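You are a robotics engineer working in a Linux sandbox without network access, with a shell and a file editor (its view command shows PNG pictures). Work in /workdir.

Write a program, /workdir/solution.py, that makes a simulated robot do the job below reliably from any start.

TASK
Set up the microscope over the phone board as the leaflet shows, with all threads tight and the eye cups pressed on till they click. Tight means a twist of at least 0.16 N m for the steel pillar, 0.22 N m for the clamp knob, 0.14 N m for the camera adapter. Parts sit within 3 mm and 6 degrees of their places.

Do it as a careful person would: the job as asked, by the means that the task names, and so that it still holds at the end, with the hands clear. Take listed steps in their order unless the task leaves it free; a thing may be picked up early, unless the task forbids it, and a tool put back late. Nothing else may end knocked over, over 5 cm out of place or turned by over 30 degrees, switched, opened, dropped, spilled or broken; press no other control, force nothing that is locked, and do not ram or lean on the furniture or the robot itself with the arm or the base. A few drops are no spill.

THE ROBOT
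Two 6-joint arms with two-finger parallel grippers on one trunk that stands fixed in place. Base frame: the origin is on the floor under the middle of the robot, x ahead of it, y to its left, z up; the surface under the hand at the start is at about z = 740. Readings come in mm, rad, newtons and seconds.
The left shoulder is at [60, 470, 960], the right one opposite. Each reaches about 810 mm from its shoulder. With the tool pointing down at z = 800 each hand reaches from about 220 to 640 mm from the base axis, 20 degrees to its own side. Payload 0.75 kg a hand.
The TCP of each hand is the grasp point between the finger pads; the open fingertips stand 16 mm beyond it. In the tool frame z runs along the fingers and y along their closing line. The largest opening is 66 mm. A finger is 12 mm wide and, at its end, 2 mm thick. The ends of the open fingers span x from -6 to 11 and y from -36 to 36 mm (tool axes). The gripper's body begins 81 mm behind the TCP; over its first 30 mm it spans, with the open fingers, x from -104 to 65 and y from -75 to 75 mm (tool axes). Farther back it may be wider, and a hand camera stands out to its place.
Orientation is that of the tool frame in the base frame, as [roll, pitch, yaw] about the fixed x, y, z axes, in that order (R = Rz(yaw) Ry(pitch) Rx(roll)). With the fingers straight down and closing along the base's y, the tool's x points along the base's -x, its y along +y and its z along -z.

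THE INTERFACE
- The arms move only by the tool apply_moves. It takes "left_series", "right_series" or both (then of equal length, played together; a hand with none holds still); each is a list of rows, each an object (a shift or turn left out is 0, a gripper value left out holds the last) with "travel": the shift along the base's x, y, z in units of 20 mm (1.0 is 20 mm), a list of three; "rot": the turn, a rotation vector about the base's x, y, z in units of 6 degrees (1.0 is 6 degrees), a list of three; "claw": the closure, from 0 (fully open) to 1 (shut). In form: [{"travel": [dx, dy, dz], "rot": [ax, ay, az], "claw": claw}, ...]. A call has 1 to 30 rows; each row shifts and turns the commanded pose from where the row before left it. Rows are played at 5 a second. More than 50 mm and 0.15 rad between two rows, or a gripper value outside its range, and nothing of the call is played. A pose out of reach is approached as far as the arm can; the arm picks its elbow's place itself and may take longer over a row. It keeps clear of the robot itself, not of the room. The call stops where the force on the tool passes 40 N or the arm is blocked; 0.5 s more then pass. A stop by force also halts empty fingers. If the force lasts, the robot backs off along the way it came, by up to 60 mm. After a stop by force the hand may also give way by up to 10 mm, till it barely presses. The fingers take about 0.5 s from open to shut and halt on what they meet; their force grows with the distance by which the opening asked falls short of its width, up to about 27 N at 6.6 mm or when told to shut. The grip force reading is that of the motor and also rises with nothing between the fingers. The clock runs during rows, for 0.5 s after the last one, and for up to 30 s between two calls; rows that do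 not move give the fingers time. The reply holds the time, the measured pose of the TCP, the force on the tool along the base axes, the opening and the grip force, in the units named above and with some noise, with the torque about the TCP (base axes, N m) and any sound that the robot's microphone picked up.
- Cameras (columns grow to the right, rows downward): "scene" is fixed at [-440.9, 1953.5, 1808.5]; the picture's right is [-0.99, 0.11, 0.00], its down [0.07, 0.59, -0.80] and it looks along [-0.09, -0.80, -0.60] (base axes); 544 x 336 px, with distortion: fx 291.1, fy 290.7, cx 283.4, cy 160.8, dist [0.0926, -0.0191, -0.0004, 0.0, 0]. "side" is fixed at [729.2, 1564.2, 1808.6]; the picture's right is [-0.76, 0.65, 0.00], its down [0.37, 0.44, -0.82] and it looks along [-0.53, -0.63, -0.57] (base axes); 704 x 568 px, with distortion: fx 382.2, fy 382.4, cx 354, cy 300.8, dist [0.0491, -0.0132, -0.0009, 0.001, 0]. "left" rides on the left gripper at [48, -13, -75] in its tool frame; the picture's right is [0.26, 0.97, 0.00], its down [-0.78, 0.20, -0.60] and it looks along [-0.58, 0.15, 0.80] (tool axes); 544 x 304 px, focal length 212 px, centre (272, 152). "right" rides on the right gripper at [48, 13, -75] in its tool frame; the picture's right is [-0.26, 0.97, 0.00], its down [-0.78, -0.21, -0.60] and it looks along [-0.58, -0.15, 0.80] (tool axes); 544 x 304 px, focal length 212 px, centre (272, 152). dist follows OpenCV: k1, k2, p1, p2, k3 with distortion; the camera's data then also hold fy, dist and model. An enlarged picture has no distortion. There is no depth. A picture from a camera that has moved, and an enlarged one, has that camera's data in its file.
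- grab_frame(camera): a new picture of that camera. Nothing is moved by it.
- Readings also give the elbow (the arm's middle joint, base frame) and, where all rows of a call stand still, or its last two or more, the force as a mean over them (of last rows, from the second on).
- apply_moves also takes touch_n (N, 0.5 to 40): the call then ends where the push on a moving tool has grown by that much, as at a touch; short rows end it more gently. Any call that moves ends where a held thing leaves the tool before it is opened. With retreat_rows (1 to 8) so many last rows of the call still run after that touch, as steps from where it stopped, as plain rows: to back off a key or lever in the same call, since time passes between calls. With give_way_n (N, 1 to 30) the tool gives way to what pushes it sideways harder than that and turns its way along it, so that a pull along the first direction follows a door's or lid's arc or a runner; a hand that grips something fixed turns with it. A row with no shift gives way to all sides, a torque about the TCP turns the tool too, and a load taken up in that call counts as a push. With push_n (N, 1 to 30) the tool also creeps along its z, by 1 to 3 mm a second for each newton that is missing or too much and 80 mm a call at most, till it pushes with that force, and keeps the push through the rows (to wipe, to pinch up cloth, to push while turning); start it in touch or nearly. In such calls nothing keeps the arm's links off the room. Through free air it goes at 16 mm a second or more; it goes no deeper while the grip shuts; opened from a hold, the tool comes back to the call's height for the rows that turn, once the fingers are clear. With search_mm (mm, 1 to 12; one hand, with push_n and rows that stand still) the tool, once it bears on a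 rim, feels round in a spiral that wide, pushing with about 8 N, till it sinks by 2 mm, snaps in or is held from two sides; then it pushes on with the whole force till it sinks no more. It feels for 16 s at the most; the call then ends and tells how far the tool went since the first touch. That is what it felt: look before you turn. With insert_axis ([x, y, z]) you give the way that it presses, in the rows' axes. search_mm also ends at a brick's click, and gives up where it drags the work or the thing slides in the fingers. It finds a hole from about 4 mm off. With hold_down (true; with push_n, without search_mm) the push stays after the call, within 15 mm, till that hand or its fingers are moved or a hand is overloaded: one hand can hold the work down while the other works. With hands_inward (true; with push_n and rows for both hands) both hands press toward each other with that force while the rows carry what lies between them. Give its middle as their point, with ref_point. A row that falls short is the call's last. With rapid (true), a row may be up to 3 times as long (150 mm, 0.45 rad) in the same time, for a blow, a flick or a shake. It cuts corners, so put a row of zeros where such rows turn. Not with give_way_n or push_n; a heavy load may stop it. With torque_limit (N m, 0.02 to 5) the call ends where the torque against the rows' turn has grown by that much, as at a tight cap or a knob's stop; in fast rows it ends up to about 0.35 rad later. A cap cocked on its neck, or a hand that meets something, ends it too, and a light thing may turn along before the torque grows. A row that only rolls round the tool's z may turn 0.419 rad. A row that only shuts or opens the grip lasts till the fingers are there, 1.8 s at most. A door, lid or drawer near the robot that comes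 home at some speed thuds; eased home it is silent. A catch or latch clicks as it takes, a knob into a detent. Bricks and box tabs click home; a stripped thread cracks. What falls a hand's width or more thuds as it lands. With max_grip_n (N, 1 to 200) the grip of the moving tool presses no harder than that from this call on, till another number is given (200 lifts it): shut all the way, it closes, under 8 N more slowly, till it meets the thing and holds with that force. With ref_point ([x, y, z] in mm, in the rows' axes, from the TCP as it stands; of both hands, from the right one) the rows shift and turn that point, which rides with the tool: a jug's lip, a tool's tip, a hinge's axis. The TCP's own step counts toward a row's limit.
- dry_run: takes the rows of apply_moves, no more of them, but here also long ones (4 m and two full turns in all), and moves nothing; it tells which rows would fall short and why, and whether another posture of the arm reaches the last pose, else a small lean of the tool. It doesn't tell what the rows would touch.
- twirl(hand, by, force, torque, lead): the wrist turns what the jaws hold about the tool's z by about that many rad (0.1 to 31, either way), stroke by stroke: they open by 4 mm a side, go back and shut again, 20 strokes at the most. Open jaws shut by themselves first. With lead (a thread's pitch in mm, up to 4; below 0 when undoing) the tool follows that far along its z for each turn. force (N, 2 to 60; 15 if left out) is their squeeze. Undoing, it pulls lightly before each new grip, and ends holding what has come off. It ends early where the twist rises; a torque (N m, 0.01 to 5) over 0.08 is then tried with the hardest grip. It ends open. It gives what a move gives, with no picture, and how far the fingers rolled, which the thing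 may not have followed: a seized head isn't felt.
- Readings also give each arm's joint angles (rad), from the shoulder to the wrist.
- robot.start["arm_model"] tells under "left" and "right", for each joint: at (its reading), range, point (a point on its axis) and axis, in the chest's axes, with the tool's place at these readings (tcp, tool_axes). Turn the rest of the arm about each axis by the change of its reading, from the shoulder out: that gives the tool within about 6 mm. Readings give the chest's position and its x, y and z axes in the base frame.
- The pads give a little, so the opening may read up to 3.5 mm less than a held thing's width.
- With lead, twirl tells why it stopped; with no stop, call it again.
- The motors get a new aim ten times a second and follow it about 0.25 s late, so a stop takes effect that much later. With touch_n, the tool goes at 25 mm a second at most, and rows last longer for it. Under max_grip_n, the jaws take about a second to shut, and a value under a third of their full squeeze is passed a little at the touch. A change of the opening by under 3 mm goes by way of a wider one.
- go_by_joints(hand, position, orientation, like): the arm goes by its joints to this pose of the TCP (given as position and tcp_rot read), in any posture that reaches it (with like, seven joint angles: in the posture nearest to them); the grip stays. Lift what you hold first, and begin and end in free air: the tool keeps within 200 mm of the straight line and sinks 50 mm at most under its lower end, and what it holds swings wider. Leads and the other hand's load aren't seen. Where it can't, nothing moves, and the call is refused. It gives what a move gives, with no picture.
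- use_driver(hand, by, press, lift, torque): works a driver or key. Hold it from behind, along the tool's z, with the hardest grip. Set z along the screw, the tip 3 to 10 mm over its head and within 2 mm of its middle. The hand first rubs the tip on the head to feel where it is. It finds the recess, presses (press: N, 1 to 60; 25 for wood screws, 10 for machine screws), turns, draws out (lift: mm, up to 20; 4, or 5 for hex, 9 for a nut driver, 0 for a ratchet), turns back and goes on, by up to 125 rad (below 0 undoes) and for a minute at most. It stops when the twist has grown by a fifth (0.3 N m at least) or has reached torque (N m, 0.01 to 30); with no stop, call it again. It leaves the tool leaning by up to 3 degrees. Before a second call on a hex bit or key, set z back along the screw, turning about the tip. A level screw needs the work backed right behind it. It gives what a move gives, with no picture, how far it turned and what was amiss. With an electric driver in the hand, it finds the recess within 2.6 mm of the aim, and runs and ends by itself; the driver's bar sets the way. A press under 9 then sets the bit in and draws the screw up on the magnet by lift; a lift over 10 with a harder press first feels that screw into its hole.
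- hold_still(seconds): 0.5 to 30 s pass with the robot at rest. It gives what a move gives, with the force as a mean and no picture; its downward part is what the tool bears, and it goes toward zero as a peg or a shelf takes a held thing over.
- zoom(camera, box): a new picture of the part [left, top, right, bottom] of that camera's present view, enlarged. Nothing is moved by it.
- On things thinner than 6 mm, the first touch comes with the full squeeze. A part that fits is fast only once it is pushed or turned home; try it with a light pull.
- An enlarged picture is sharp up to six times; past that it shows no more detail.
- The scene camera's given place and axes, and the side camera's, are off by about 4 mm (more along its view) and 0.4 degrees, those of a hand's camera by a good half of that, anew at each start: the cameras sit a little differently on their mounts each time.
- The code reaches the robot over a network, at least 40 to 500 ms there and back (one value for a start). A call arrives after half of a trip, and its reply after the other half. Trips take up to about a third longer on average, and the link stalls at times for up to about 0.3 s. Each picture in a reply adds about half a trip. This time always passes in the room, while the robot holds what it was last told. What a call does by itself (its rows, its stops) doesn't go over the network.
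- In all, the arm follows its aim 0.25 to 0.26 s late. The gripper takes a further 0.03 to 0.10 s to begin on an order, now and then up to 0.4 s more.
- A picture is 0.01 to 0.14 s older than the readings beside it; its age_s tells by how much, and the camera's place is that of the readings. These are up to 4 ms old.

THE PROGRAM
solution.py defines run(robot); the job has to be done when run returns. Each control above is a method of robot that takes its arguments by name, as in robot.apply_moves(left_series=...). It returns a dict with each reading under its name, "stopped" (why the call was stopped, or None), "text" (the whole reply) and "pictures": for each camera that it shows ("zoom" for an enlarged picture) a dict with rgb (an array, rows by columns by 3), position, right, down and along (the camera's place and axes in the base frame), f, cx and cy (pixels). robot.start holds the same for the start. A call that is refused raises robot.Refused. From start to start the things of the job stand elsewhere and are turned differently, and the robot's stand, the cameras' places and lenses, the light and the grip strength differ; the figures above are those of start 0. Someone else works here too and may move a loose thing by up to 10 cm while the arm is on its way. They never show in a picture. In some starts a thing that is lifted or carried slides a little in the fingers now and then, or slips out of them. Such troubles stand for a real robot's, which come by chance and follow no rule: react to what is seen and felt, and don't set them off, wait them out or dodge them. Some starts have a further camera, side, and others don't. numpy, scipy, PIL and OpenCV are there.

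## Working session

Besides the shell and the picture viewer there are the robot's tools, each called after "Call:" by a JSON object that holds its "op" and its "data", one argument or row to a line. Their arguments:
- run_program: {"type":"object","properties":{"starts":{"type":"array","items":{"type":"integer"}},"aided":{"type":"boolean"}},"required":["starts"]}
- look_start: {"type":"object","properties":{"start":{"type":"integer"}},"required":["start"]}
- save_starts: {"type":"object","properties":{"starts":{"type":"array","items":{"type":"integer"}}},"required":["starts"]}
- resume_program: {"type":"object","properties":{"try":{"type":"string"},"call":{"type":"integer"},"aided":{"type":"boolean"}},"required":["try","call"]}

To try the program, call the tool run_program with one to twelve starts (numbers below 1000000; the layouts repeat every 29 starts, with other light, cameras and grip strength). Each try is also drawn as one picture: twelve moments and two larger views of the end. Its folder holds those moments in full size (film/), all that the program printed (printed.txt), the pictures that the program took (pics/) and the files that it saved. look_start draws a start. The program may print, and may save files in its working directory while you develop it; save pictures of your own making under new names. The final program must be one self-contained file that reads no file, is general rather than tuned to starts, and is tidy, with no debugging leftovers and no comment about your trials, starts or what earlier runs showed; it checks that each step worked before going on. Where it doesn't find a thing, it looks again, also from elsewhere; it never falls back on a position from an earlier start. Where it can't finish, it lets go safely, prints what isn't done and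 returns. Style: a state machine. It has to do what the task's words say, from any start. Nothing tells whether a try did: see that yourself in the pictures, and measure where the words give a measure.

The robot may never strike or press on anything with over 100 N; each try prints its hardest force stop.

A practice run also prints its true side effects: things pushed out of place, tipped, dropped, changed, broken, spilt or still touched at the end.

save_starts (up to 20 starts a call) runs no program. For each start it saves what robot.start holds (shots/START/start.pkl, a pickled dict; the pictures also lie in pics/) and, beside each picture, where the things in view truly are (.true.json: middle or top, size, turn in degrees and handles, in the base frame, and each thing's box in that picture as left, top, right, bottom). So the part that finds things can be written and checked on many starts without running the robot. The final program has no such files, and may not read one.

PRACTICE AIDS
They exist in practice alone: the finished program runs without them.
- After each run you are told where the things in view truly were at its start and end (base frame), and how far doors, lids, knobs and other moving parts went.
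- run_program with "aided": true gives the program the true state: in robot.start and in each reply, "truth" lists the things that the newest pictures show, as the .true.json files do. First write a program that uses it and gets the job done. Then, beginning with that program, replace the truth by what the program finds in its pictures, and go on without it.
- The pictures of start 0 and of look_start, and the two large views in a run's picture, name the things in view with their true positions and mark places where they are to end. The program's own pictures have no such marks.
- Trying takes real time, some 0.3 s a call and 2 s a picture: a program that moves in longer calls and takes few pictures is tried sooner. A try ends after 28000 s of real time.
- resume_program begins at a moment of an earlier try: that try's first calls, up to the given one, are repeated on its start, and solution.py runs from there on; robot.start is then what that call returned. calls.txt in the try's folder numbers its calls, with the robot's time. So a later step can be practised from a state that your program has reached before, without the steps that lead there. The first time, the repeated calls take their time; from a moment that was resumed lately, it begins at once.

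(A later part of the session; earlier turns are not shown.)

```bash
cd /workdir && cat src/30_vision.py
```

```text
# --------------------------------------------------------------------------
# Pictures, and fitting shapes to their edges
# --------------------------------------------------------------------------

BINS = 8

# How the materials look beside the table top, on a log scale:
# (share, brightness, redness, blueness, and the spread of each).
TABLE_LOOK = [(0.85, 0, 0, 0, 0.15, 0.04, 0.035), (0.15, -0.45, 0.02, 0, 0.3, 0.05, 0.04)]
LOOKS = {
    BLACK: [(0.6, -0.8, 0.25, 0.1, 0.4, 0.07, 0.06), (0.4, -1.1, 0.1, 0.03, 0.3, 0.09, 0.06)],
    WHITE: [(0.65, 0.48, 0.27, 0.07, 0.17, 0.06, 0.06), (0.35, -0.1, 0.2, 0.06, 0.35, 0.08, 0.06)],
    METAL: [(0.4, -0.42, 0.04, 0.02, 0.22, 0.07, 0.05), (0.6, 0.05, 0.24, 0.1, 0.45, 0.08, 0.06)],
    RED: [(1.0, -0.7, 1.15, -0.03, 0.35, 0.3, 0.15)],
    YELLOW: [(1.0, 0.2, 0.27, -0.5, 0.35, 0.15, 0.22)],
    CYAN: [(1.0, 0.0, -0.52, 0.3, 0.25, 0.2, 0.09)],
    BLUE: [(1.0, -0.55, -0.3, 0.6, 0.35, 0.2, 0.2)],
    GREEN: [(0.7, -0.35, 0.1, -0.02, 0.25, 0.08, 0.07), (0.3, -0.2, 0.22, 0.02, 0.45, 0.1, 0.1)],
    GREY: [(1.0, -0.1, 0.25, 0.1, 0.3, 0.06, 0.05)],
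}


def density(tones, look):
    return sum(row[0] / np.prod(row[4:]) * np.exp(-0.5 * (((tones - row[1:4]) / row[4:]) ** 2).sum(-1))
               for row in np.array(look, np.float32))


class Picture:
    """One picture with its lens. `T` is the camera's pose (x right, y down, z along), and
    `blockers` are the bodies that ride with the camera, given in its axes. `tint` is the
    table's redness and blueness in this camera."""

    def __init__(self, data, T, blockers=(), tint=None):
        self.rgb, self.T, self.blockers, self.tint = data["rgb"], T, list(blockers), tint
        self.f, self.centre = float(data["f"]), np.array([data["cx"], data["cy"]], float) - 0.5
        self.height, self.width = self.rgb.shape[:2]
        self._fields = {}

    def relief(self):
        """The picture's slopes along x and y, and the factor that gives them in units of its noise."""
        image = self.rgb.astype(np.float32)
        grey = image.mean(2, keepdims=True)
        gx, gy = self.slopes(cv2.GaussianBlur(grey + 1.5 * cv2.GaussianBlur(image - grey, (0, 0), 0.7), (0, 0), 0.9))
        boost = 60 / (cv2.GaussianBlur(grey, (0, 0), 1.5) + 22)
        noise = max(0.35, float(np.percentile(np.sqrt((gx[::3, ::3] ** 2).mean(2)) * boost[::3, ::3], 45)))
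        return gx, gy, boost / noise, noise

    def tones(self):
        """Brightness, redness and blueness on a log scale, at half size."""
        v = np.log(cv2.resize(self.rgb.astype(np.float32), None, fx=0.5, fy=0.5, interpolation=cv2.INTER_AREA) + 8)
        return np.stack([v.mean(-1), v[..., 0] - v[..., 1], v[..., 2] - v[..., 1]], -1)

    def clear(self):
        """Which half-size pixels the fingers leave free."""
        rays = self.rays(4)
        free = self.in_sight(self.T[:3, 3] + 500 * rays.reshape(-1, 3), [], None).reshape(rays.shape[:2])
        return cv2.resize(cv2.erode(free.astype(np.uint8), np.ones((3, 3))), self.tones.shape[1::-1]) > 0

    def table_tint(self):
        """The commonest redness and blueness among the pixels that look down at the table."""
        tints = self.tones[self.clear & (self.rays(2)[..., 2] < -0.7)][::7, 1:]
        some = tints[::max(1, len(tints) // 200)]
        near = np.linalg.norm(some[:, None] - tints, axis=2) < 0.06
        colourful = np.minimum(np.linalg.norm(some, axis=1), 0.2) ** 2
        return np.median(tints[near[np.argmax(near.sum(1) * colourful)]], axis=0)

    def odds(self):
        """For each material and, last, for the table: the log odds at each half-size pixel
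        against the background."""
        tones, tint = self.tones[self.clear], self.tint
        for reach in (0.12, 0.08, 0.06):
            table = tones[np.linalg.norm(tones[:, 1:] - tint, axis=1) < reach]
            table = table if len(table) > 300 else tones * (1, 0, 0) + np.r_[0, self.tint]
            tint = np.median(table[:, 1:], axis=0)
        tones = self.tones - np.r_[np.percentile(table[:, 0], 60), tint].astype(np.float32)
        materials = np.array([density(tones, look) for look in [LOOKS[k] for k in range(len(LOOKS))] + [TABLE_LOOK]])
        background = 0.7 * materials[-1] + 0.3 * materials[:-1].mean(0) + 0.05
        odds = np.minimum(np.log(0.12 + 0.88 * (materials + 0.02) / background), 2.2) * self.clear
        return np.pad(odds, ((0, 0), (1, 1), (1, 1))).astype(np.float32)

    def likeness(self, shape, poses, odds=None):
        """For each pose, the evidence from the colours that the shape is there (per pixel of
        a plain picture)."""
        odds = self.odds if odds is None else odds
        T = (inv(self.T) @ poses).astype(np.float32)
        patches = shape.patches.astype(np.float32)
        x = T[:, :3, :3] @ patches[:, :3].T + T[:, :3, 3:]
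        depth = np.maximum(x[:, 2], 20)
        area = np.maximum(-(T[:, :3, :3] @ patches[:, 3:6].T * x).sum(1), 0) * patches[:, 7] / depth ** 3
        u, v = (np.clip((self.f * x[:, k] / depth + self.centre[k] + 0.5) / 2 + 1, 0, odds.shape[2 - k] - 1).astype(int)
                for k in (0, 1))
        return (odds[patches[:, 6].astype(int), v, u] * area * (x[:, 2] > 20)).sum(1) * 200 ** 2

    def forget(self):
        """Frees the memory that the edge fits took."""
        self._fields = {}
        self.__dict__.pop("relief", None)

    @staticmethod
    def slopes(image):
        return (cv2.Sobel(image, cv2.CV_32F, 1, 0, scale=0.125), cv2.Sobel(image, cv2.CV_32F, 0, 1, scale=0.125))

    def project(self, points):
        """Pixels of points given in the camera's axes."""
        return self.f * points[..., :2] / np.maximum(points[..., 2:], 1.0) + self.centre

    def pixels(self, points):
        """Pixels of points given in the base frame."""
        return self.project(apply(inv(self.T), points))

    def rays(self, step):
        """Lines of sight (base axes) through the middles of cells of so many pixels."""
        v, u = np.mgrid[:self.height // step, :self.width // step]
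        flat = ((np.stack([u, v], -1) + 0.5) * step - 0.5 - self.centre) / self.f
        return unit(np.concatenate([flat, np.ones(u.shape + (1,))], -1)) @ self.T[:3, :3].T

    def inside(self, pixels, border=2):
        return ((pixels > border) & (pixels + border < (self.width - 1, self.height - 1))).all(-1)

    def sample(self, image, pixels):
        flat = pixels.reshape(len(pixels), -1, 2).astype(np.float32)
        out = cv2.remap(image, flat[..., 0], flat[..., 1], cv2.INTER_LINEAR, borderMode=cv2.BORDER_REPLICATE)
        return out.reshape(pixels.shape[:-1] + (-1,))

    def field(self, scale):
        """For each edge direction, how near each pixel of the shrunk picture is to such an edge."""
        if scale not in self._fields:
            tone = np.log(self.rgb.astype(np.float32) + 22) * 60
            small = cv2.resize(tone, None, fx=1 / scale, fy=1 / scale, interpolation=cv2.INTER_AREA)
            gx, gy = self.slopes(cv2.GaussianBlur(1.5 * small - 0.5 * small.mean(2, keepdims=True), (0, 0), 0.8))
            xx, yy, xy = (gx * gx).mean(2), (gy * gy).mean(2), (gx * gy).mean(2)
            angle = 0.5 * np.arctan2(2 * xy, xx - yy)
            power = np.sqrt(xx + yy)
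            v, u = np.mgrid[:len(small), :small.shape[1]].astype(np.float32)
            ridge = np.ones(power.shape, bool)
            for sign in (1, -1):
                ridge &= power >= cv2.remap(power, u + sign * np.cos(angle), v + sign * np.sin(angle),
                                            cv2.INTER_LINEAR, borderMode=cv2.BORDER_REPLICATE)
            strength = ridge * power ** 2 / (power ** 2 + (4 * self.relief[3]) ** 2)
            planes = []
            for k in range(BINS):
                plane = (strength * np.cos(angle - k * np.pi / BINS) ** 12).astype(np.float32)
                near = np.minimum(cv2.GaussianBlur(plane, (0, 0), 1.3) * 3.3, 1)
                planes.append(near - 0.6 * cv2.GaussianBlur(near, (0, 0), 5))
            self._fields[scale] = np.array(planes)
        return self._fields[scale]

    def crossings(self, pixels, normals, reach):
        """The edges met along each normal: their distances and how clear they are."""
        s = np.arange(-reach - 1, reach + 2, dtype=float)
        tangents = normals[:, ::-1] * (1, -1)
        grid = (pixels[:, None, None] + s[:, None, None] * normals[:, None, None]
                + np.arange(-3, 4, 1.5)[:, None] * tangents[:, None, None])
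        gx, gy = (self.sample(slope, grid).mean(2) for slope in self.relief[:2])
        nx, ny = normals[:, 0, None, None], normals[:, 1, None, None]
        across = np.sqrt(((gx * nx + gy * ny) ** 2).mean(2))
        along = ((gx * ny - gy * nx) ** 2).mean(2)[:, 1:-1]
        a, b, c = across[:, :-2], across[:, 1:-1], across[:, 2:]
        peak = (b >= a) & (b > c) & self.inside(grid[:, 1:-1, 2], 1)
        place = s[1:-1] + np.clip(0.5 * (c - a) / np.maximum(2 * b - a - c, 1e-6), -0.5, 0.5)
        power = b * self.sample(self.relief[2], grid[:, 1:-1, 2])[..., 0]
        clear = peak * power ** 3 / (power ** 3 + 2.6 ** 3) * (b ** 2 / (b ** 2 + 4 * along + 1e-9)) ** 2
        clear *= 0.6 + 0.4 * power / (power + 12)
        best = np.argsort(-clear, axis=1)[:, :5]
        return np.take_along_axis(place, best, 1), np.take_along_axis(clear, best, 1)

    def in_sight(self, points, bodies, own):
        """Which points (base frame) no body hides from the camera."""
        eye = self.T[:3, 3]
        free = np.ones(len(points), bool)
        rays = unit(points - eye)
        for body in list(bodies) + [Body(b.shape, self.T @ b.T, b.margin) for b in self.blockers]:
            to = body.middle - eye
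            near = free & (to @ to - np.maximum(rays @ to, 0) ** 2 < (body.shape.size + 3) ** 2)
            if near.any():
                back = inv(body.T)
                margin = 0.0 if body is own else body.margin
                free[near] = ~body.shape.hides(apply(back, eye), apply(back, points[near]), margin)
        return free

    def outline(self, body, bodies):
        """The body's visible edge points: camera-frame points, pixels, normals, weights."""
        T = inv(self.T) @ body.T
        p, t, w, out, index = body.shape.outline(inv(T)[:3, 3])
        x = apply(T, p)
        pixels = self.project(x)
        keep = (x[:, 2] > 15) & self.inside(pixels, 4)
        keep[keep] = self.in_sight(apply(body.T, p[keep]), bodies, body)
        x, pixels = x[keep], pixels[keep]
        along = self.project(x + t[keep] @ T[:3, :3].T) - pixels
        length = np.linalg.norm(along, axis=1)
        w = w[keep] * np.minimum(length * body.shape.step / 6, 1)
        return x, pixels, unit(along[:, ::-1] * (1, -1)), w, index[keep]


class Body:
    """A shape at a pose."""

    def __init__(self, shape, T, margin=0.0):
        self.shape, self.T, self.margin = shape, T, margin

    @property
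    def middle(self):
        return apply(self.T, self.shape.middle)

    def corners(self, margin=0.0):
        return apply(self.T, list(itertools.product(*zip(self.shape.low - margin, self.shape.high + margin))))


class Unknown:
    """A pose that a fit may change, with the bodies and cameras that ride on it."""

    def __init__(self, T, cov, riders):
        self.T, self.start, self.info = T, T, np.linalg.inv(cov)
        self.cov, self.riders = cov, [(r, inv(T) @ r.T) for r in riders]

    def place(self, T):
        self.T = T
        for rider, mount in self.riders:
            rider.T = T @ mount

    def carries(self, thing):
        return any(thing is rider for rider, _ in self.riders)


class Fit:
    """Moves the unknown poses till the bodies' edges lie on the pictures' edges."""

    def __init__(self, pictures, bodies, unknowns, others=()):
        self.pictures, self.bodies, self.unknowns = pictures, bodies, unknowns
        self.solids = list(bodies) + [b for b in others if not any(b is a for a in bodies)]
        self.support = {}

    def traces(self, only=None):
        """For each body in each picture: its edge points and how their pixels follow the unknowns."""
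        for picture, body in itertools.product(self.pictures, self.bodies):
            signs = [u.carries(body) - u.carries(picture) for u in self.unknowns]
            if not any(signs) or (only is not None and not signs[only]):
                continue
            x, pixels, normals, weights, index = picture.outline(body, self.solids)
            if len(x) < 3:
                continue
            lens = np.zeros((len(x), 2, 3))
            lens[:, 0, 0] = lens[:, 1, 1] = picture.f / x[:, 2]
            lens[:, :, 2] = -picture.f * x[:, :2] / x[:, 2:] ** 2
            flow = np.zeros((len(x), 2, 6 * len(signs)))
            for k, (unknown, sign) in enumerate(zip(self.unknowns, signs)):
                if sign:
                    T = inv(picture.T) @ unknown.T
                    rows = lens @ T[:3, :3]
                    local = apply(inv(T), x)[:, None]
                    flow[:, :, 6 * k:6 * k + 6] = sign * np.concatenate([rows, np.cross(local, rows)], 2)
            yield picture, body, pixels, normals, weights, flow, index

    def glance(self, k, rounds=10):
        """Brings a very unsure pose near by the colours alone."""
        unknown, rng = self.unknowns[k], np.random.default_rng(0)
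        root, mean, scatter = np.linalg.cholesky(unknown.cov), np.zeros(6), 1.7 * np.eye(6)
        for _ in range(rounds):
            z = rng.multivariate_normal(mean, scatter, 1200)
            moves = unknown.T @ nudges(z @ root.T) @ inv(unknown.T)
            score = np.zeros(len(z))
            for picture, body in itertools.product(self.pictures, self.bodies):
                if unknown.carries(body) != unknown.carries(picture):
                    way = moves if unknown.carries(body) else np.linalg.inv(moves)
                    score += picture.likeness(body.shape, way @ body.T)
            best = z[np.argsort(0.002 * abs(score.max()) * (z ** 2).sum(1) - score)[:60]]
            mean, scatter = best.mean(0), 1.5 * np.cov(best.T) + 1e-5 * np.eye(6)
        unknown.place(unknown.T @ nudge(root @ mean))
        unknown.cov = root @ (4 * scatter + 0.003 * np.eye(6)) @ root.T

    def search(self, k, keep=1):
        """Tries many poses within one unknown's spread and returns the best few that differ."""
        unknown, rng = self.unknowns[k], np.random.default_rng(0)
        traces = [(p, px, n, w, flow[:, :, 6 * k:6 * k + 6]) for p, _, px, n, w, flow, _ in self.traces(k)]
        if not traces:
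            return [unknown.T]
        every = max(1, sum(len(t[1]) for t in traces) // 220)
        traces = [(p, px[::every], n[::every], w[::every], flow[::every]) for p, px, n, w, flow in traces]
        root = np.linalg.cholesky(unknown.cov)
        across = np.vstack([np.einsum("nk,nkj->nj", n, flow) for _, _, n, _, flow in traces]) @ root
        _, gain, axes = np.linalg.svd(across / np.sqrt(len(across)), full_matrices=False)
        if gain[0] < 0.8:
            return [unknown.T]

        def score(z, scale):
            total = -0.012 * np.maximum((z ** 2).sum(1) - 6, 0) * sum(t[3].sum() for t in traces) / 6
            delta = (z @ axes @ root.T).astype(np.float32)
            for picture, pixels, normals, weights, flow in traces:
                field = picture.field(scale)
                moved = pixels[..., None].astype(np.float32) + flow.astype(np.float32) @ delta.T
                u, v = ((moved + 0.5) / scale).astype(int).transpose(1, 0, 2)
                bins = np.round(np.arctan2(normals[:, 1], normals[:, 0]) / np.pi * BINS).astype(int) % BINS
                there = (u >= 0) & (v >= 0) & (u < field.shape[2]) & (v < field.shape[1])
                total += weights @ (field[bins[:, None], v * there, u * there] * there)
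            return total

        scale = next(s for s in (1, 2, 3, 4, 6) if s == 6 or np.prod(np.maximum(gain * 2.2 / s, 1)) < 2500)
        z = rng.normal(size=(3000, len(gain))) * np.where(gain > 0.7 * scale, 1.25, 0.3)
        z[0] = 0
        while True:
            for size in (1.2, 0.6):
                z = self.distinct(z, score(z, scale), gain / scale, 8)
                step = np.minimum(size * scale / gain, 0.7)
                z = np.vstack([z, np.repeat(z, 70, 0) + rng.normal(size=(70 * len(z), len(gain))) * step])
            if scale == 1:
                break
            scale //= 2
        z = self.distinct(z, score(z, 1), gain / 1.5, keep)
        return [unknown.T @ nudge(root @ axes.T @ row) for row in z]

    @staticmethod
    def distinct(z, scores, gain, count):
        z, chosen = z[np.argsort(-scores)], []
        while len(z) and len(chosen) < count:
            chosen.append(z[0])
            z = z[np.linalg.norm((z - z[0]) * gain, axis=1) > 1.5]
        return np.array(chosen)

    def refine(self, widths=(3.0, 1.8, 1.1, 0.8)):
        """Gauss-Newton on softly chosen edges; returns the evidence for the result."""
        size = 6 * len(self.unknowns)
        prior = block_diag(*[u.info for u in self.unknowns])
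        for width in widths:
            self.rows = []
            for picture, body, pixels, normals, weights, flow, index in self.traces():
                places, clear = picture.crossings(pixels, normals, int(2.5 * width + 2))
                self.rows.append((picture, body, np.einsum("nk,nkj->nj", normals, flow), places, clear, weights,
                                  pixels, normals, index))
            self.support = {}
            if not self.rows:
                return -np.inf
            J, places, clear, weights = (np.concatenate([r[k] for r in self.rows]) for k in (2, 3, 4, 5))
            away = np.concatenate([offset(u.start, u.T) for u in self.unknowns])
            delta = np.zeros(size)
            for _ in range(5):
                gaps = places - (J @ delta)[:, None]
                match = clear * np.exp(-0.5 * (gaps / width) ** 2)
                found = match.sum(1)
                trust = weights * found / (found + 0.25) * 0.25 / width ** 2
                gap = (match * gaps).sum(1) / (found + 1e-9)
                seen = (J.T * trust) @ J
                delta += np.linalg.solve(seen + prior, J.T @ (trust * gap) - prior @ (away + delta))
            for k, unknown in enumerate(self.unknowns):
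                unknown.place(unknown.T @ nudge(delta[6 * k:6 * k + 6]))
        self.cov, self.seen = np.linalg.inv(seen + prior), seen
        hit = np.minimum((clear * np.exp(-0.5 * (gaps / 1.2) ** 2)).max(1) / 0.7, 1)
        ends = np.cumsum([len(r[5]) for r in self.rows])
        for row, hits in zip(self.rows, np.split(hit, ends[:-1])):
            got, total = self.support.get(id(row[1]), (0.0, 0.0))
            self.support[id(row[1])] = (got + hits @ row[5], total + row[5].sum())
        away = away + delta
        self.surprise = float(np.sqrt(away @ prior @ away))
        return float((hit - 0.3) @ weights) - 0.5 * self.surprise ** 2

    def run(self, tries=3):
        """Searches each unknown in turn, then refines all of them together."""
        best = -np.inf
        for k, unknown in enumerate(self.unknowns):
            before, results = [u.T for u in self.unknowns], []
            for T in self.search(k, tries):
                for u, old in zip(self.unknowns, before):
                    u.place(old)
                unknown.place(T)
                alone = Fit(self.pictures, self.bodies, [unknown], self.solids)
                results.append((alone.refine((2.5, 1.2)), unknown.T))
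            unknown.place(max(results, key=lambda r: r[0])[1])
        return max(best, self.refine((1.8, 1.1, 0.8)))

    def share(self, body):
        """The share of the body's expected edges that the pictures show."""
        got, total = self.support.get(id(body), (0.0, 0.0))
        return got / (total + 3)
```

```bash
cd /workdir && cat src/40_arm.py src/50_scene.py src/55_calibration.py
```

```text
# --------------------------------------------------------------------------
# One arm: kinematics, the errors of its readings, and joint-level moves
# --------------------------------------------------------------------------

UPPER_ARM, FOREARM, HAND = np.array([59.55, 0, 300.0]), 300.0, 199.74
LOWEST = np.array([-3.0, -1.7, 0.42, -2.95, 0.22, -2.98])
HIGHEST = np.array([3.0, 1.2, 2.75, 2.95, 1.95, 2.98])
FRICTION = np.array([4.7, 12.5, 6.0, 2.0, 2.5, 1.7]) / 1000
SOFTNESS = np.array([20.0, 3.3, 3.3, 18.0, 15.0, 60.0]) / 1000
JOINT_AXES = (2, 1, 1, 2, 1, 2)
LINKS = np.array([EYE, EYE, pose(p=UPPER_ARM), shift(0, 0, FOREARM), EYE, EYE, shift(0, 0, HAND)])
LEVERS = np.array([600.0, 600.0, 450.0, 150.0, 220.0, 90.0])
CAMERA, FRAME = np.array([47.7, -12.6, -75.0]), np.array([544.0, 304.0])


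class Trouble(Exception):
    """A step did not go as planned; it may be tried again."""


class Blocked(Trouble):
    """A move was stopped on its way."""


def link_frames(q):
    """Frames of the six joints and of the tool, seen from the shoulder (q may hold many postures)."""
    steps = np.tile(LINKS, q.shape[:-1] + (1, 1, 1))
    cos, sin = np.cos(q), np.sin(q)
    for k, axis in enumerate(JOINT_AXES):
        i, j = (axis + 1) % 3, (axis + 2) % 3
        steps[..., k, i, i] = steps[..., k, j, j] = cos[..., k]
        steps[..., k, j, i], steps[..., k, i, j] = sin[..., k], -sin[..., k]
    return list(itertools.accumulate((steps[..., k, :, :] for k in range(7)), np.matmul))


def jacobian(q):
    frames = link_frames(q)
    axes = np.array([T[:3, k] for T, k in zip(frames, JOINT_AXES)])
    levers = frames[6][:3, 3] - np.array([T[:3, 3] for T in frames[:6]])
    return np.vstack([np.cross(axes, levers).T, axes.T])


def joint_solution(T):
    """Joints for one or many tool poses seen from the shoulder, with the wrist bent forward."""
    wrist = T[..., :3, 3] - HAND * T[..., :3, 2]
    x, y, z = wrist[..., 0], wrist[..., 1], wrist[..., 2]
    upper, lean = norm(UPPER_ARM), np.arctan2(UPPER_ARM[0], UPPER_ARM[2])
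    elbow = np.arccos(np.clip((x * x + y * y + z * z - upper ** 2 - FOREARM ** 2) / (2 * upper * FOREARM), -1, 1))
    q = np.zeros(T.shape[:-2] + (6,))
    q[..., 0], q[..., 2] = np.arctan2(y, x), elbow + lean
    q[..., 1] = (np.arctan2(np.hypot(x, y), z) - lean
                 - np.arctan2(FOREARM * np.sin(elbow), upper + FOREARM * np.cos(elbow)))
    M = np.swapaxes(link_frames(q)[2][..., :3, :3], -1, -2) @ T[..., :3, :3]
    q[..., 3] = np.arctan2(M[..., 1, 2], M[..., 0, 2])
    q[..., 4] = np.arccos(np.clip(M[..., 2, 2], -1, 1))
    q[..., 5] = np.arctan2(M[..., 2, 1], -M[..., 2, 0])
    return q


def leeway(q):
    """How far each posture is from the nearest joint limit or singular pose, in rad."""
    return np.minimum(q - LOWEST, HIGHEST - q).min(-1)


def sag(q):
    """How far the arm's own weight turns each joint beyond its aim."""
    upper = np.sin(q[1] + 0.196)
    fore, hand = np.sin(q[1] + q[2]), link_frames(q)[6][:3, 2] @ (np.cos(q[0]), np.sin(q[0]), 0)
    elbow = 0.0098 * fore + 0.0012 * hand
    return np.array([0, 0.017 * upper + elbow, elbow, 0, 0.002 * hand, 0])


class Arm:
    def __init__(self, rig, name, side):
        self.rig, self.name = rig, name
        self.shoulder = np.array([60.0, 470.0 * side, 960.0])
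        self.signs = np.array([-side, 1, 1, -side, 1, -side])
        self.errors = np.zeros(15)
        self.read(rig.robot.start)
        first = rig.robot.start["pictures"][name]
        self.given_mount = pose((inv(self.read_tool) @ camera_pose(first))[:3, :3], CAMERA * (1, side, 1))
        self.given_shift = (camera_pose(first) - self.read_tool @ self.given_mount)[:3, 3]
        self.tint = Picture(first, camera_pose(first), finger_bodies(inv(self.mount()), self.opening)).table_tint()
        self.aim = self.goal = self.q
        self.trim = np.zeros(6)
        self.claw, self.held, self.parked = OPEN, None, False
        self.home = self.solve(shift(300, 430 * side, 1080) @ turn_y(np.pi))

    def read(self, reply):
        self.read_tool = pose(Rotation.from_euler("xyz", reply[self.name + "_tcp_rot"]).as_matrix(),
                              reply[self.name + "_position"])
        self.q = joint_solution(pose(p=-self.shoulder) @ self.read_tool)
        self.opening, self.grip = reply[self.name + "_grip_width"], reply[self.name + "_grip_force"]
        self.force = np.array(reply.get(self.name + "_mean force", reply[self.name + "_wrist_force"]))
        self.moment = np.array(reply[self.name + "_moment"])

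    def tool(self, q=None, errors=None):
        """The tool's true pose at these joint readings."""
        errors = self.errors if errors is None else errors
        return pose(p=self.shoulder + errors[6:9]) @ link_frames((self.q if q is None else q) + errors[:6])[6]

    def mount(self, errors=None):
        return self.given_mount @ nudge((self.errors if errors is None else errors)[9:])

    def solve(self, T):
        """Joint readings at which the tool is truly at T."""
        return wrap(joint_solution(pose(p=-self.shoulder - self.errors[6:9]) @ T) - self.errors[:6])

    def balls(self, postures, opening, load=None):
        """For each posture, balls (x, y, z, radius) that fill the hand, its load and the forearm."""
        frames = link_frames(postures + self.errors[:6])
        finger = FINGER_BALLS + (0, opening / 2, 0, 0)
        hand = [finger, finger * (1, -1, 1, 1), PALM_BALLS, np.r_[apply(self.given_mount, (0, 0, -10)), 21]]
        hand = np.vstack(hand + ([] if load is None else [load]))
        groups = [(frames[6], hand), (frames[2], FOREARM_BALLS)]
        middles = [b[:, :3] @ np.swapaxes(T[:, :3, :3], 1, 2) + T[:, None, :3, 3] for T, b in groups]
        radii = np.r_[hand[:, 3], FOREARM_BALLS[:, 3]]
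        return np.concatenate(middles, 1) + self.shoulder + self.errors[6:9], radii

    def camera(self, q=None):
        return self.tool(q) @ self.mount()

    def line(self, A, B, step=8.0):
        """Joints along the straight way from A to B, or None where there is no such way."""
        change = offset(A, B)
        count = int(max(norm(change[:3]) / step, norm(change[3:]) / 0.05)) + 2
        path = self.solve(np.array([between(A, B, t) for t in np.linspace(0, 1, count)]))
        return path if leeway(path).min() > -0.06 and abs(np.diff(path, axis=0)).max() < 0.5 else None

    @staticmethod
    def timed(path, speed):
        """One posture for each row along the path, easing in and out (speed in mm/s)."""
        dense = np.vstack([path[0]] + [np.linspace(a, b, int(abs(b - a).max() / 0.04) + 2)[1:]
                                       for a, b in zip(path, path[1:])])
        tools = link_frames(dense)[6]
        turns = Rotation.from_matrix(tools[1:, :3, :3] @ np.swapaxes(tools[:-1, :3, :3], 1, 2)).magnitude()
        rows = np.max([np.linalg.norm(np.diff(tools[:, :3, 3], axis=0), axis=1) / min(speed / 5, 38),
                       turns / min(speed / 500, 0.115), abs(np.diff(dense, axis=0)).max(1) / 0.2], axis=0) + 1e-9
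        marks = np.r_[0, np.cumsum(rows)]
        count = int(marks[-1] + 1) + (2 if marks[-1] > 1.5 else 0)
        pace = np.minimum(np.minimum(np.arange(count) + 1, count - np.arange(count)) * 0.34, 1)
        times = np.cumsum(pace) / pace.sum() * marks[-1]
        return list(np.array([np.interp(times, marks, column) for column in dense.T]).T)

    def give(self, q, force, at):
        """How far a force (N, base axes) at a point of the tool frame turns each joint."""
        lever = link_frames(q)[6][:3, :3] @ at
        return SOFTNESS * (jacobian(q).T @ np.r_[force, np.cross(lever, force)]) / 1000

    def follow(self, postures, opening=None, push=None, **options):
        """Plays one posture a row. Each joint is aimed off by its sag and, while it has to move, by its
        friction; `push` is a force that the held part is to press with."""
        self.claw = self.claw if opening is None else opening
        load = (0, 0, 0), (0, 0, 0)
        if self.held:
            load = -self.held.weight * UP, apply(self.held.T, self.held.thing.shape.middle)
        rest = self.q
        for first in range(0, len(postures), 30):
            rows, before = [], link_frames(self.aim)[6]
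            for q in postures[first:first + 30]:
                way = np.sign(q - rest) * (abs(q - rest) * LEVERS > 0.4)
                rest, self.goal, pressing = np.where(way, q, rest), q, 0
                if push is not None:
                    pressing = self.give(q, push, self.held.T[:3, 3])
                    way = np.where(abs(pressing) > FRICTION / 4, np.sign(pressing), way)
                self.aim = rest - sag(q) - self.give(q, *load) + FRICTION * way + pressing + self.trim
                after = link_frames(self.aim)[6]
                rows.append({"travel": ((after - before)[:3, 3] / 20).tolist(),
                             "rot": (rotvec(after[:3, :3] @ before[:3, :3].T) / (6 * DEG)).tolist(),
                             "claw": float(np.clip(1 - self.claw / OPEN, 0, 1))})
                before = after
            reply = self.rig.call("apply_moves", **{self.name + "_series": rows}, **options)
            if reply["stopped"] or any("reach" in key for key in reply):
                self.aim = self.goal = self.q
                raise Blocked(f"the {self.name} arm was stopped: {reply['stopped']}")

    def fingers(self, opening, **options):
        """Works the fingers while the arm stays where it is."""
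        self.follow([self.q], opening, **options)

    def travel(self, corners, speed=190.0, **options):
        corners, self.trim = [self.goal] + list(corners), np.zeros(6)
        self.follow([q for pair in zip(corners, corners[1:]) for q in self.timed(pair, speed)], **options)

    def slide(self, T, speed=60.0, **options):
        path = self.line(self.tool(self.goal), T)
        if path is None:
            raise Trouble(f"the {self.name} arm cannot go straight on")
        self.follow(self.timed(path, speed), **options)

    def settle(self, miss, limit, tries=4):
        """Aims at the goal again, in free air, till miss(tool) is under the limit."""
        for _ in range(tries):
            if miss(self.tool()) < limit:
                break
            self.trim = np.clip(self.trim + 0.25 * (self.goal - self.q), -0.008, 0.008)
            self.follow([self.goal])
        return miss(self.tool())

    def jump(self, q):
        """Goes by the robot's own joint move, which also brings aim and command together."""
        T = pose(p=self.shoulder) @ link_frames(q)[6]
        self.rig.call("go_by_joints", hand=self.name, position=T[:3, 3].tolist(),
                      orientation=Rotation.from_matrix(T[:3, :3]).as_euler("xyz").tolist(),
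                      like=np.insert(q * self.signs, 2, 0).tolist())
        self.aim, self.goal, self.trim = q, self.q, np.zeros(6)

    def snap(self, points=None, box=None):
        """A picture of this hand's camera, enlarged round the given points or to a box of pixels."""
        if points is not None:
            local = apply(inv(self.camera()), points)
            pixels = self.rig.lens * local[:, :2] / np.maximum(local[:, 2:], 10) + FRAME / 2
            low, high = np.clip(pixels.min(0), 0, FRAME), np.clip(pixels.max(0), 0, FRAME)
            half = FRAME / 2 * np.clip(((high - low) / FRAME).max(), 0.2, 1)
            middle = np.clip((low + high) / 2, half, FRAME - half)
            box = np.r_[middle - half, middle + half].tolist()
        if box is None:
            data = self.rig.call("grab_frame", camera=self.name)["pictures"][self.name]
        else:
            data = self.rig.call("zoom", camera=self.name, box=box)["pictures"]["zoom"]
        q = joint_solution(pose(p=-self.shoulder - self.given_shift) @ camera_pose(data) @ inv(self.given_mount))
        picture = Picture(data, self.camera(q), finger_bodies(inv(self.mount()), self.opening), self.tint)
        picture.q, picture.tool = q, self.tool(q)
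        return picture


def camera_pose(data):
    u, _, v = np.linalg.svd(np.array([data["right"], data["down"], data["along"]], float).T)
    return pose(u @ v, data["position"])


class Rig:
    """The robot with its two arms and its latest readings."""

    def __init__(self, robot):
        self.robot, self.lens, self.sounds = robot, robot.start["pictures"]["right"]["f"], []
        self.right, self.left = Arm(self, "right", -1), Arm(self, "left", 1)
        self.arms = [self.right, self.left]

    def call(self, tool, **arguments):
        try:
            reply = getattr(self.robot, tool)(**arguments)
        except self.robot.Refused as reason:
            raise Trouble(f"{tool} was refused: {reason}") from None
        for arm in self.arms:
            if arm.name + "_position" in reply:
                arm.read(reply)
        self.sounds += [str(value) for key, value in reply.items() if "sound" in key or "heard" in key]
        return reply


# --------------------------------------------------------------------------
# The scene: what stands where, and ways through it
# --------------------------------------------------------------------------

class Thing(Body):
    """A part of the kit or another known thing. Once mounted, it has the pose `seat` on its `host`."""

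    def __init__(self, name, T):
        super().__init__(SHAPES[name], T)
        self.name, self.host, self.seat = name, None, None

    def chain(self):
        return [self] + (self.host.chain() if self.host else [])


def block(low, high, T=EYE):
    """A space that the arms keep out of."""
    return Body(Shape(1e4).box(low, high, GREY).done(), T)


class Scene:
    FAR = 50.0

    def __init__(self):
        self.things, self.blocks = [], []
        self.trunk = block((-300, -560, 0), (180, 560, 832))
        for y in (470, -470):
            self.trunk.shape.lathe([(100, 832, 940, GREY)], shift(60, y, 0))
        self.random = np.random.default_rng(1)

    def named(self, name):
        return [thing for thing in self.things if thing.name == name]

    def mount(self, thing, host, seat):
        thing.host, thing.seat = host, seat
        for each in sorted(self.things, key=lambda t: len(t.chain())):
            if each.host:
                each.T = each.host.T @ each.seat

    def obstacles(self, *without):
        return [self.trunk] + self.blocks + [t for t in self.things if not any(t is w for w in without)]

    def gaps(self, middles, radii, bodies):
        """The least distance of each row of balls to the table and to each of the bodies."""
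        radii = np.broadcast_to(radii, middles.shape[:-1])
        gaps = [(middles[..., 2] - radii).min(-1) - TABLE]
        low, high = middles.min((0, 1)) - radii.max() - self.FAR, middles.max((0, 1)) + radii.max() + self.FAR
        for body in bodies:
            if norm(body.middle - np.clip(body.middle, low, high)) < body.shape.size:
                near = ((middles - body.middle) ** 2).sum(-1) < (body.shape.size + radii + self.FAR) ** 2
                gap = np.full(radii.shape, self.FAR)
                gap[near] = body.shape.distance(apply(inv(body.T), middles[near])) - radii[near]
                gaps.append(gap.min(-1))
        return np.minimum(gaps, self.FAR)

    def room(self, arm, postures, opening=None):
        """For each posture, the free space round the arm and what it holds."""
        load = arm.held and arm.held.balls()
        middles, radii = arm.balls(np.atleast_2d(postures), arm.opening if opening is None else opening, load)
        return self.gaps(middles, radii, self.obstacles(arm.held and arm.held.thing)).min(0)

    def route(self, arm, target, opening=None, margin=22.0):
        """Corners of a free way in joint space from where the arm is to the target."""
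        start, opening = arm.goal, max(arm.opening, opening or 0)
        ends = np.array([start, target])
        tight = self.room(arm, ends, opening) - 1.5

        def length(a, b):
            return np.linalg.norm((a - b) * LEVERS, axis=-1)

        def free(a, b):
            way = np.linspace(a, b, int(length(a, b) / 12) + 2)
            need = np.minimum((tight + 0.12 * length(way[:, None], ends)).min(1), margin)
            return all((self.room(arm, way[part], opening) > need[part]).all()
                       for part in (slice(2, None, 6), slice(None)) if len(way[part]))

        def near(q, reach):
            steps = self.random.normal(size=(14, 6)) * (0.4, 0.4, 0.5, 0.5, 0.5, 0.5) + (0, -0.7, 0, 0, 0, 0)
            return [v for v in np.clip(q + reach * steps, LOWEST + 0.1, HIGHEST - 0.1) if free(q, v)]

        if free(start, target):
            return [target]
        firsts, lasts, tried = [start], [target], {(0, 0)}
        for reach in (0.15, 0.3, 0.5, 0.8, 0.3, 1.1):
            firsts, lasts = firsts + near(start, reach), lasts + near(target, reach)
            pairs = sorted(set(itertools.product(range(len(firsts)), range(len(lasts)))) - tried,
                           key=lambda p: (length(start, firsts[p[0]]) + length(firsts[p[0]], lasts[p[1]])
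                                          + length(lasts[p[1]], target)))
            for i, j in pairs[::max(1, len(pairs) // 40)]:
                tried.add((i, j))
                if free(firsts[i], lasts[j]):
                    return [firsts[i]] * (i > 0) + [lasts[j]] * (j > 0) + [target]
        raise Trouble(f"there is no free way for the {arm.name} arm")

    def go(self, arm, target, opening=None):
        """Takes the arm to a posture, once the other one is out of the way."""
        for other in arm.rig.arms:
            if other is not arm:
                self.park(other)
        arm.parked = False
        arm.travel(self.route(arm, target, opening), opening=opening)

    def park(self, arm):
        if not arm.parked:
            arm.travel(self.route(arm, arm.home))
            arm.jump(arm.home)
            arm.parked = True

    def viewpoints(self, arm, point, near, far, opening, slant=50 * DEG, above=8 * DEG, margin=22.0):
        """Free postures from which the hand's camera has the point a little above its picture's middle."""
        count, draw = 4000, self.random.uniform
        angles = np.c_[draw(-np.pi, np.pi, count), np.pi - slant * np.sqrt(draw(0, 1, count)), draw(-np.pi, np.pi, count)]
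        cameras = np.tile(EYE, (count, 1, 1))
        cameras[:, :3, :3] = Rotation.from_euler("ZYZ", angles).as_matrix()
        cameras[:, :3, 3] = point - cameras[:, :3, 2] * draw(near, far, (count, 1))
        postures = arm.solve(cameras @ turn_x(-above) @ inv(arm.mount()))
        postures = postures[(leeway(postures) > 0.2) & (abs(postures[:, 3]) < 1.9) & (postures[:, 4] < 1.7)][:400]
        return postures[self.room(arm, postures, opening) > margin] if len(postures) else postures


# --------------------------------------------------------------------------
# Calibration: the readings are off by degrees, so each arm learns its errors
# from views of its own fingers and of the fixed base
# --------------------------------------------------------------------------

class Calibration:
    ARM_SPREAD = np.r_[0.02, 0.015, 0.02, 0.06, 0.06, 0.06, [4.0] * 3, [2.0] * 3, [0.3 * DEG] * 3]
    SCATTER = spread(0.35, 0.35, 0.12, 0.12)

    def __init__(self, rig, base):
        self.arms, self.base, self.first_guess, self.views = rig.arms, base, base.T, []
        self.prior = np.r_[self.ARM_SPREAD, self.ARM_SPREAD, 40.0, 40.0, 8 * DEG]
        self.state, self.cov = np.zeros(33), np.diag(self.prior ** 2)

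    def base_pose(self, state):
        return self.first_guess @ shift(*state[30:32], 0) @ turn_z(state[32])

    def camera(self, arm, q, state):
        """The camera's pose as seen from the base, or from the tool if q is None."""
        errors = state[15 * self.arms.index(arm):][:15]
        return (EYE if q is None else inv(self.base_pose(state)) @ arm.tool(q, errors)) @ arm.mount(errors)

    def slope(self, arm, q):
        """How the camera's pose, in its own axes, follows the unknown errors."""
        back, J = inv(self.camera(arm, q, self.state)), np.zeros((6, 33))
        for k in np.r_[15 * self.arms.index(arm) + np.arange(15), 30:33]:
            D = (back @ self.camera(arm, q, self.state + 1e-5 * np.eye(33)[k]) - EYE) / 1e-5
            J[:, k] = np.r_[D[:3, 3], D[2, 1], D[0, 2], D[1, 0]]
        return J

    def doubt(self, arm, q):
        """Covariance of the camera's pose at this posture."""
        J = self.slope(arm, q)
        return J @ self.cov @ J.T + self.SCATTER

    def learn_fingers(self, arm, picture):
        """Fits the camera to the ends of its own open fingers; tells whether they were seen well."""
        picture.T, picture.blockers, fingers = arm.given_mount, [], finger_bodies(EYE, arm.opening)
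        fit = Fit([picture], fingers, [Unknown(picture.T, spread(2.5, 2.5, 0.3, 0.3), [picture])])
        fit.run()
        note("fingers", arm.name, fit.share(fingers[0]), fit.share(fingers[1]), offset(arm.given_mount, picture.T), fit=fit)  # DEV
        good = min(fit.share(finger) for finger in fingers) > 0.6
        if good:
            self.add(arm, None, picture.T, fit.seen, spread(0.15, 0.2, 0.05, 0.05))
        return good

    def learn(self, arm, picture, others=()):
        """Fits the camera to the base in the picture; tells whether that gave a good view."""
        unknown = Unknown(picture.T, 2 * self.doubt(arm, picture.q) + spread(2, 2, 0.4, 0.4), [picture])
        fit = Fit([picture], [self.base], [unknown], others)
        fit.glance(0)
        fit.run(4)
        note("learn", arm.name, fit.share(self.base), fit.surprise, fit=fit)  # DEV
        good = fit.share(self.base) > 0.62 and fit.support[id(self.base)][0] > 60
        if good:
            self.add(arm, picture.q, inv(self.base.T) @ picture.T, fit.seen, self.SCATTER)
        return good

    def add(self, arm, q, seen, sharpness, scatter):
        self.views.append((arm, q, seen, np.linalg.inv(np.linalg.inv(sharpness + 1e-4 * np.eye(6)) + scatter)))
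        for robust in (0, 0, 1, 1):
            info, pull = np.diag(self.prior ** -2), -self.state / self.prior ** 2
            for seer, q, seen, weight in self.views:
                miss, J = offset(self.camera(seer, q, self.state), seen), self.slope(seer, q)
                weight = weight / (1 + robust * miss @ weight @ miss / 25)
                info, pull = info + J.T @ weight @ J, pull + J.T @ weight @ miss
            self.cov = np.linalg.inv(info)
            self.state = self.state + self.cov @ pull
        self.base.T = self.base_pose(self.state)
        for k, each in enumerate(self.arms):
            each.errors = self.state[15 * k:15 * k + 15]

    def count(self, arm, fingers=False):
        return sum(seer is arm and (q is None) == fingers for seer, q, _, _ in self.views)

    def most_telling(self, arm, postures):
        """The posture whose view would teach the most, without going far for it."""
        def gain(q):
            return np.linalg.slogdet(self.doubt(arm, q))[1] - norm((q - arm.goal) * LEVERS) / 500
        return max(postures[:25], key=gain)
```

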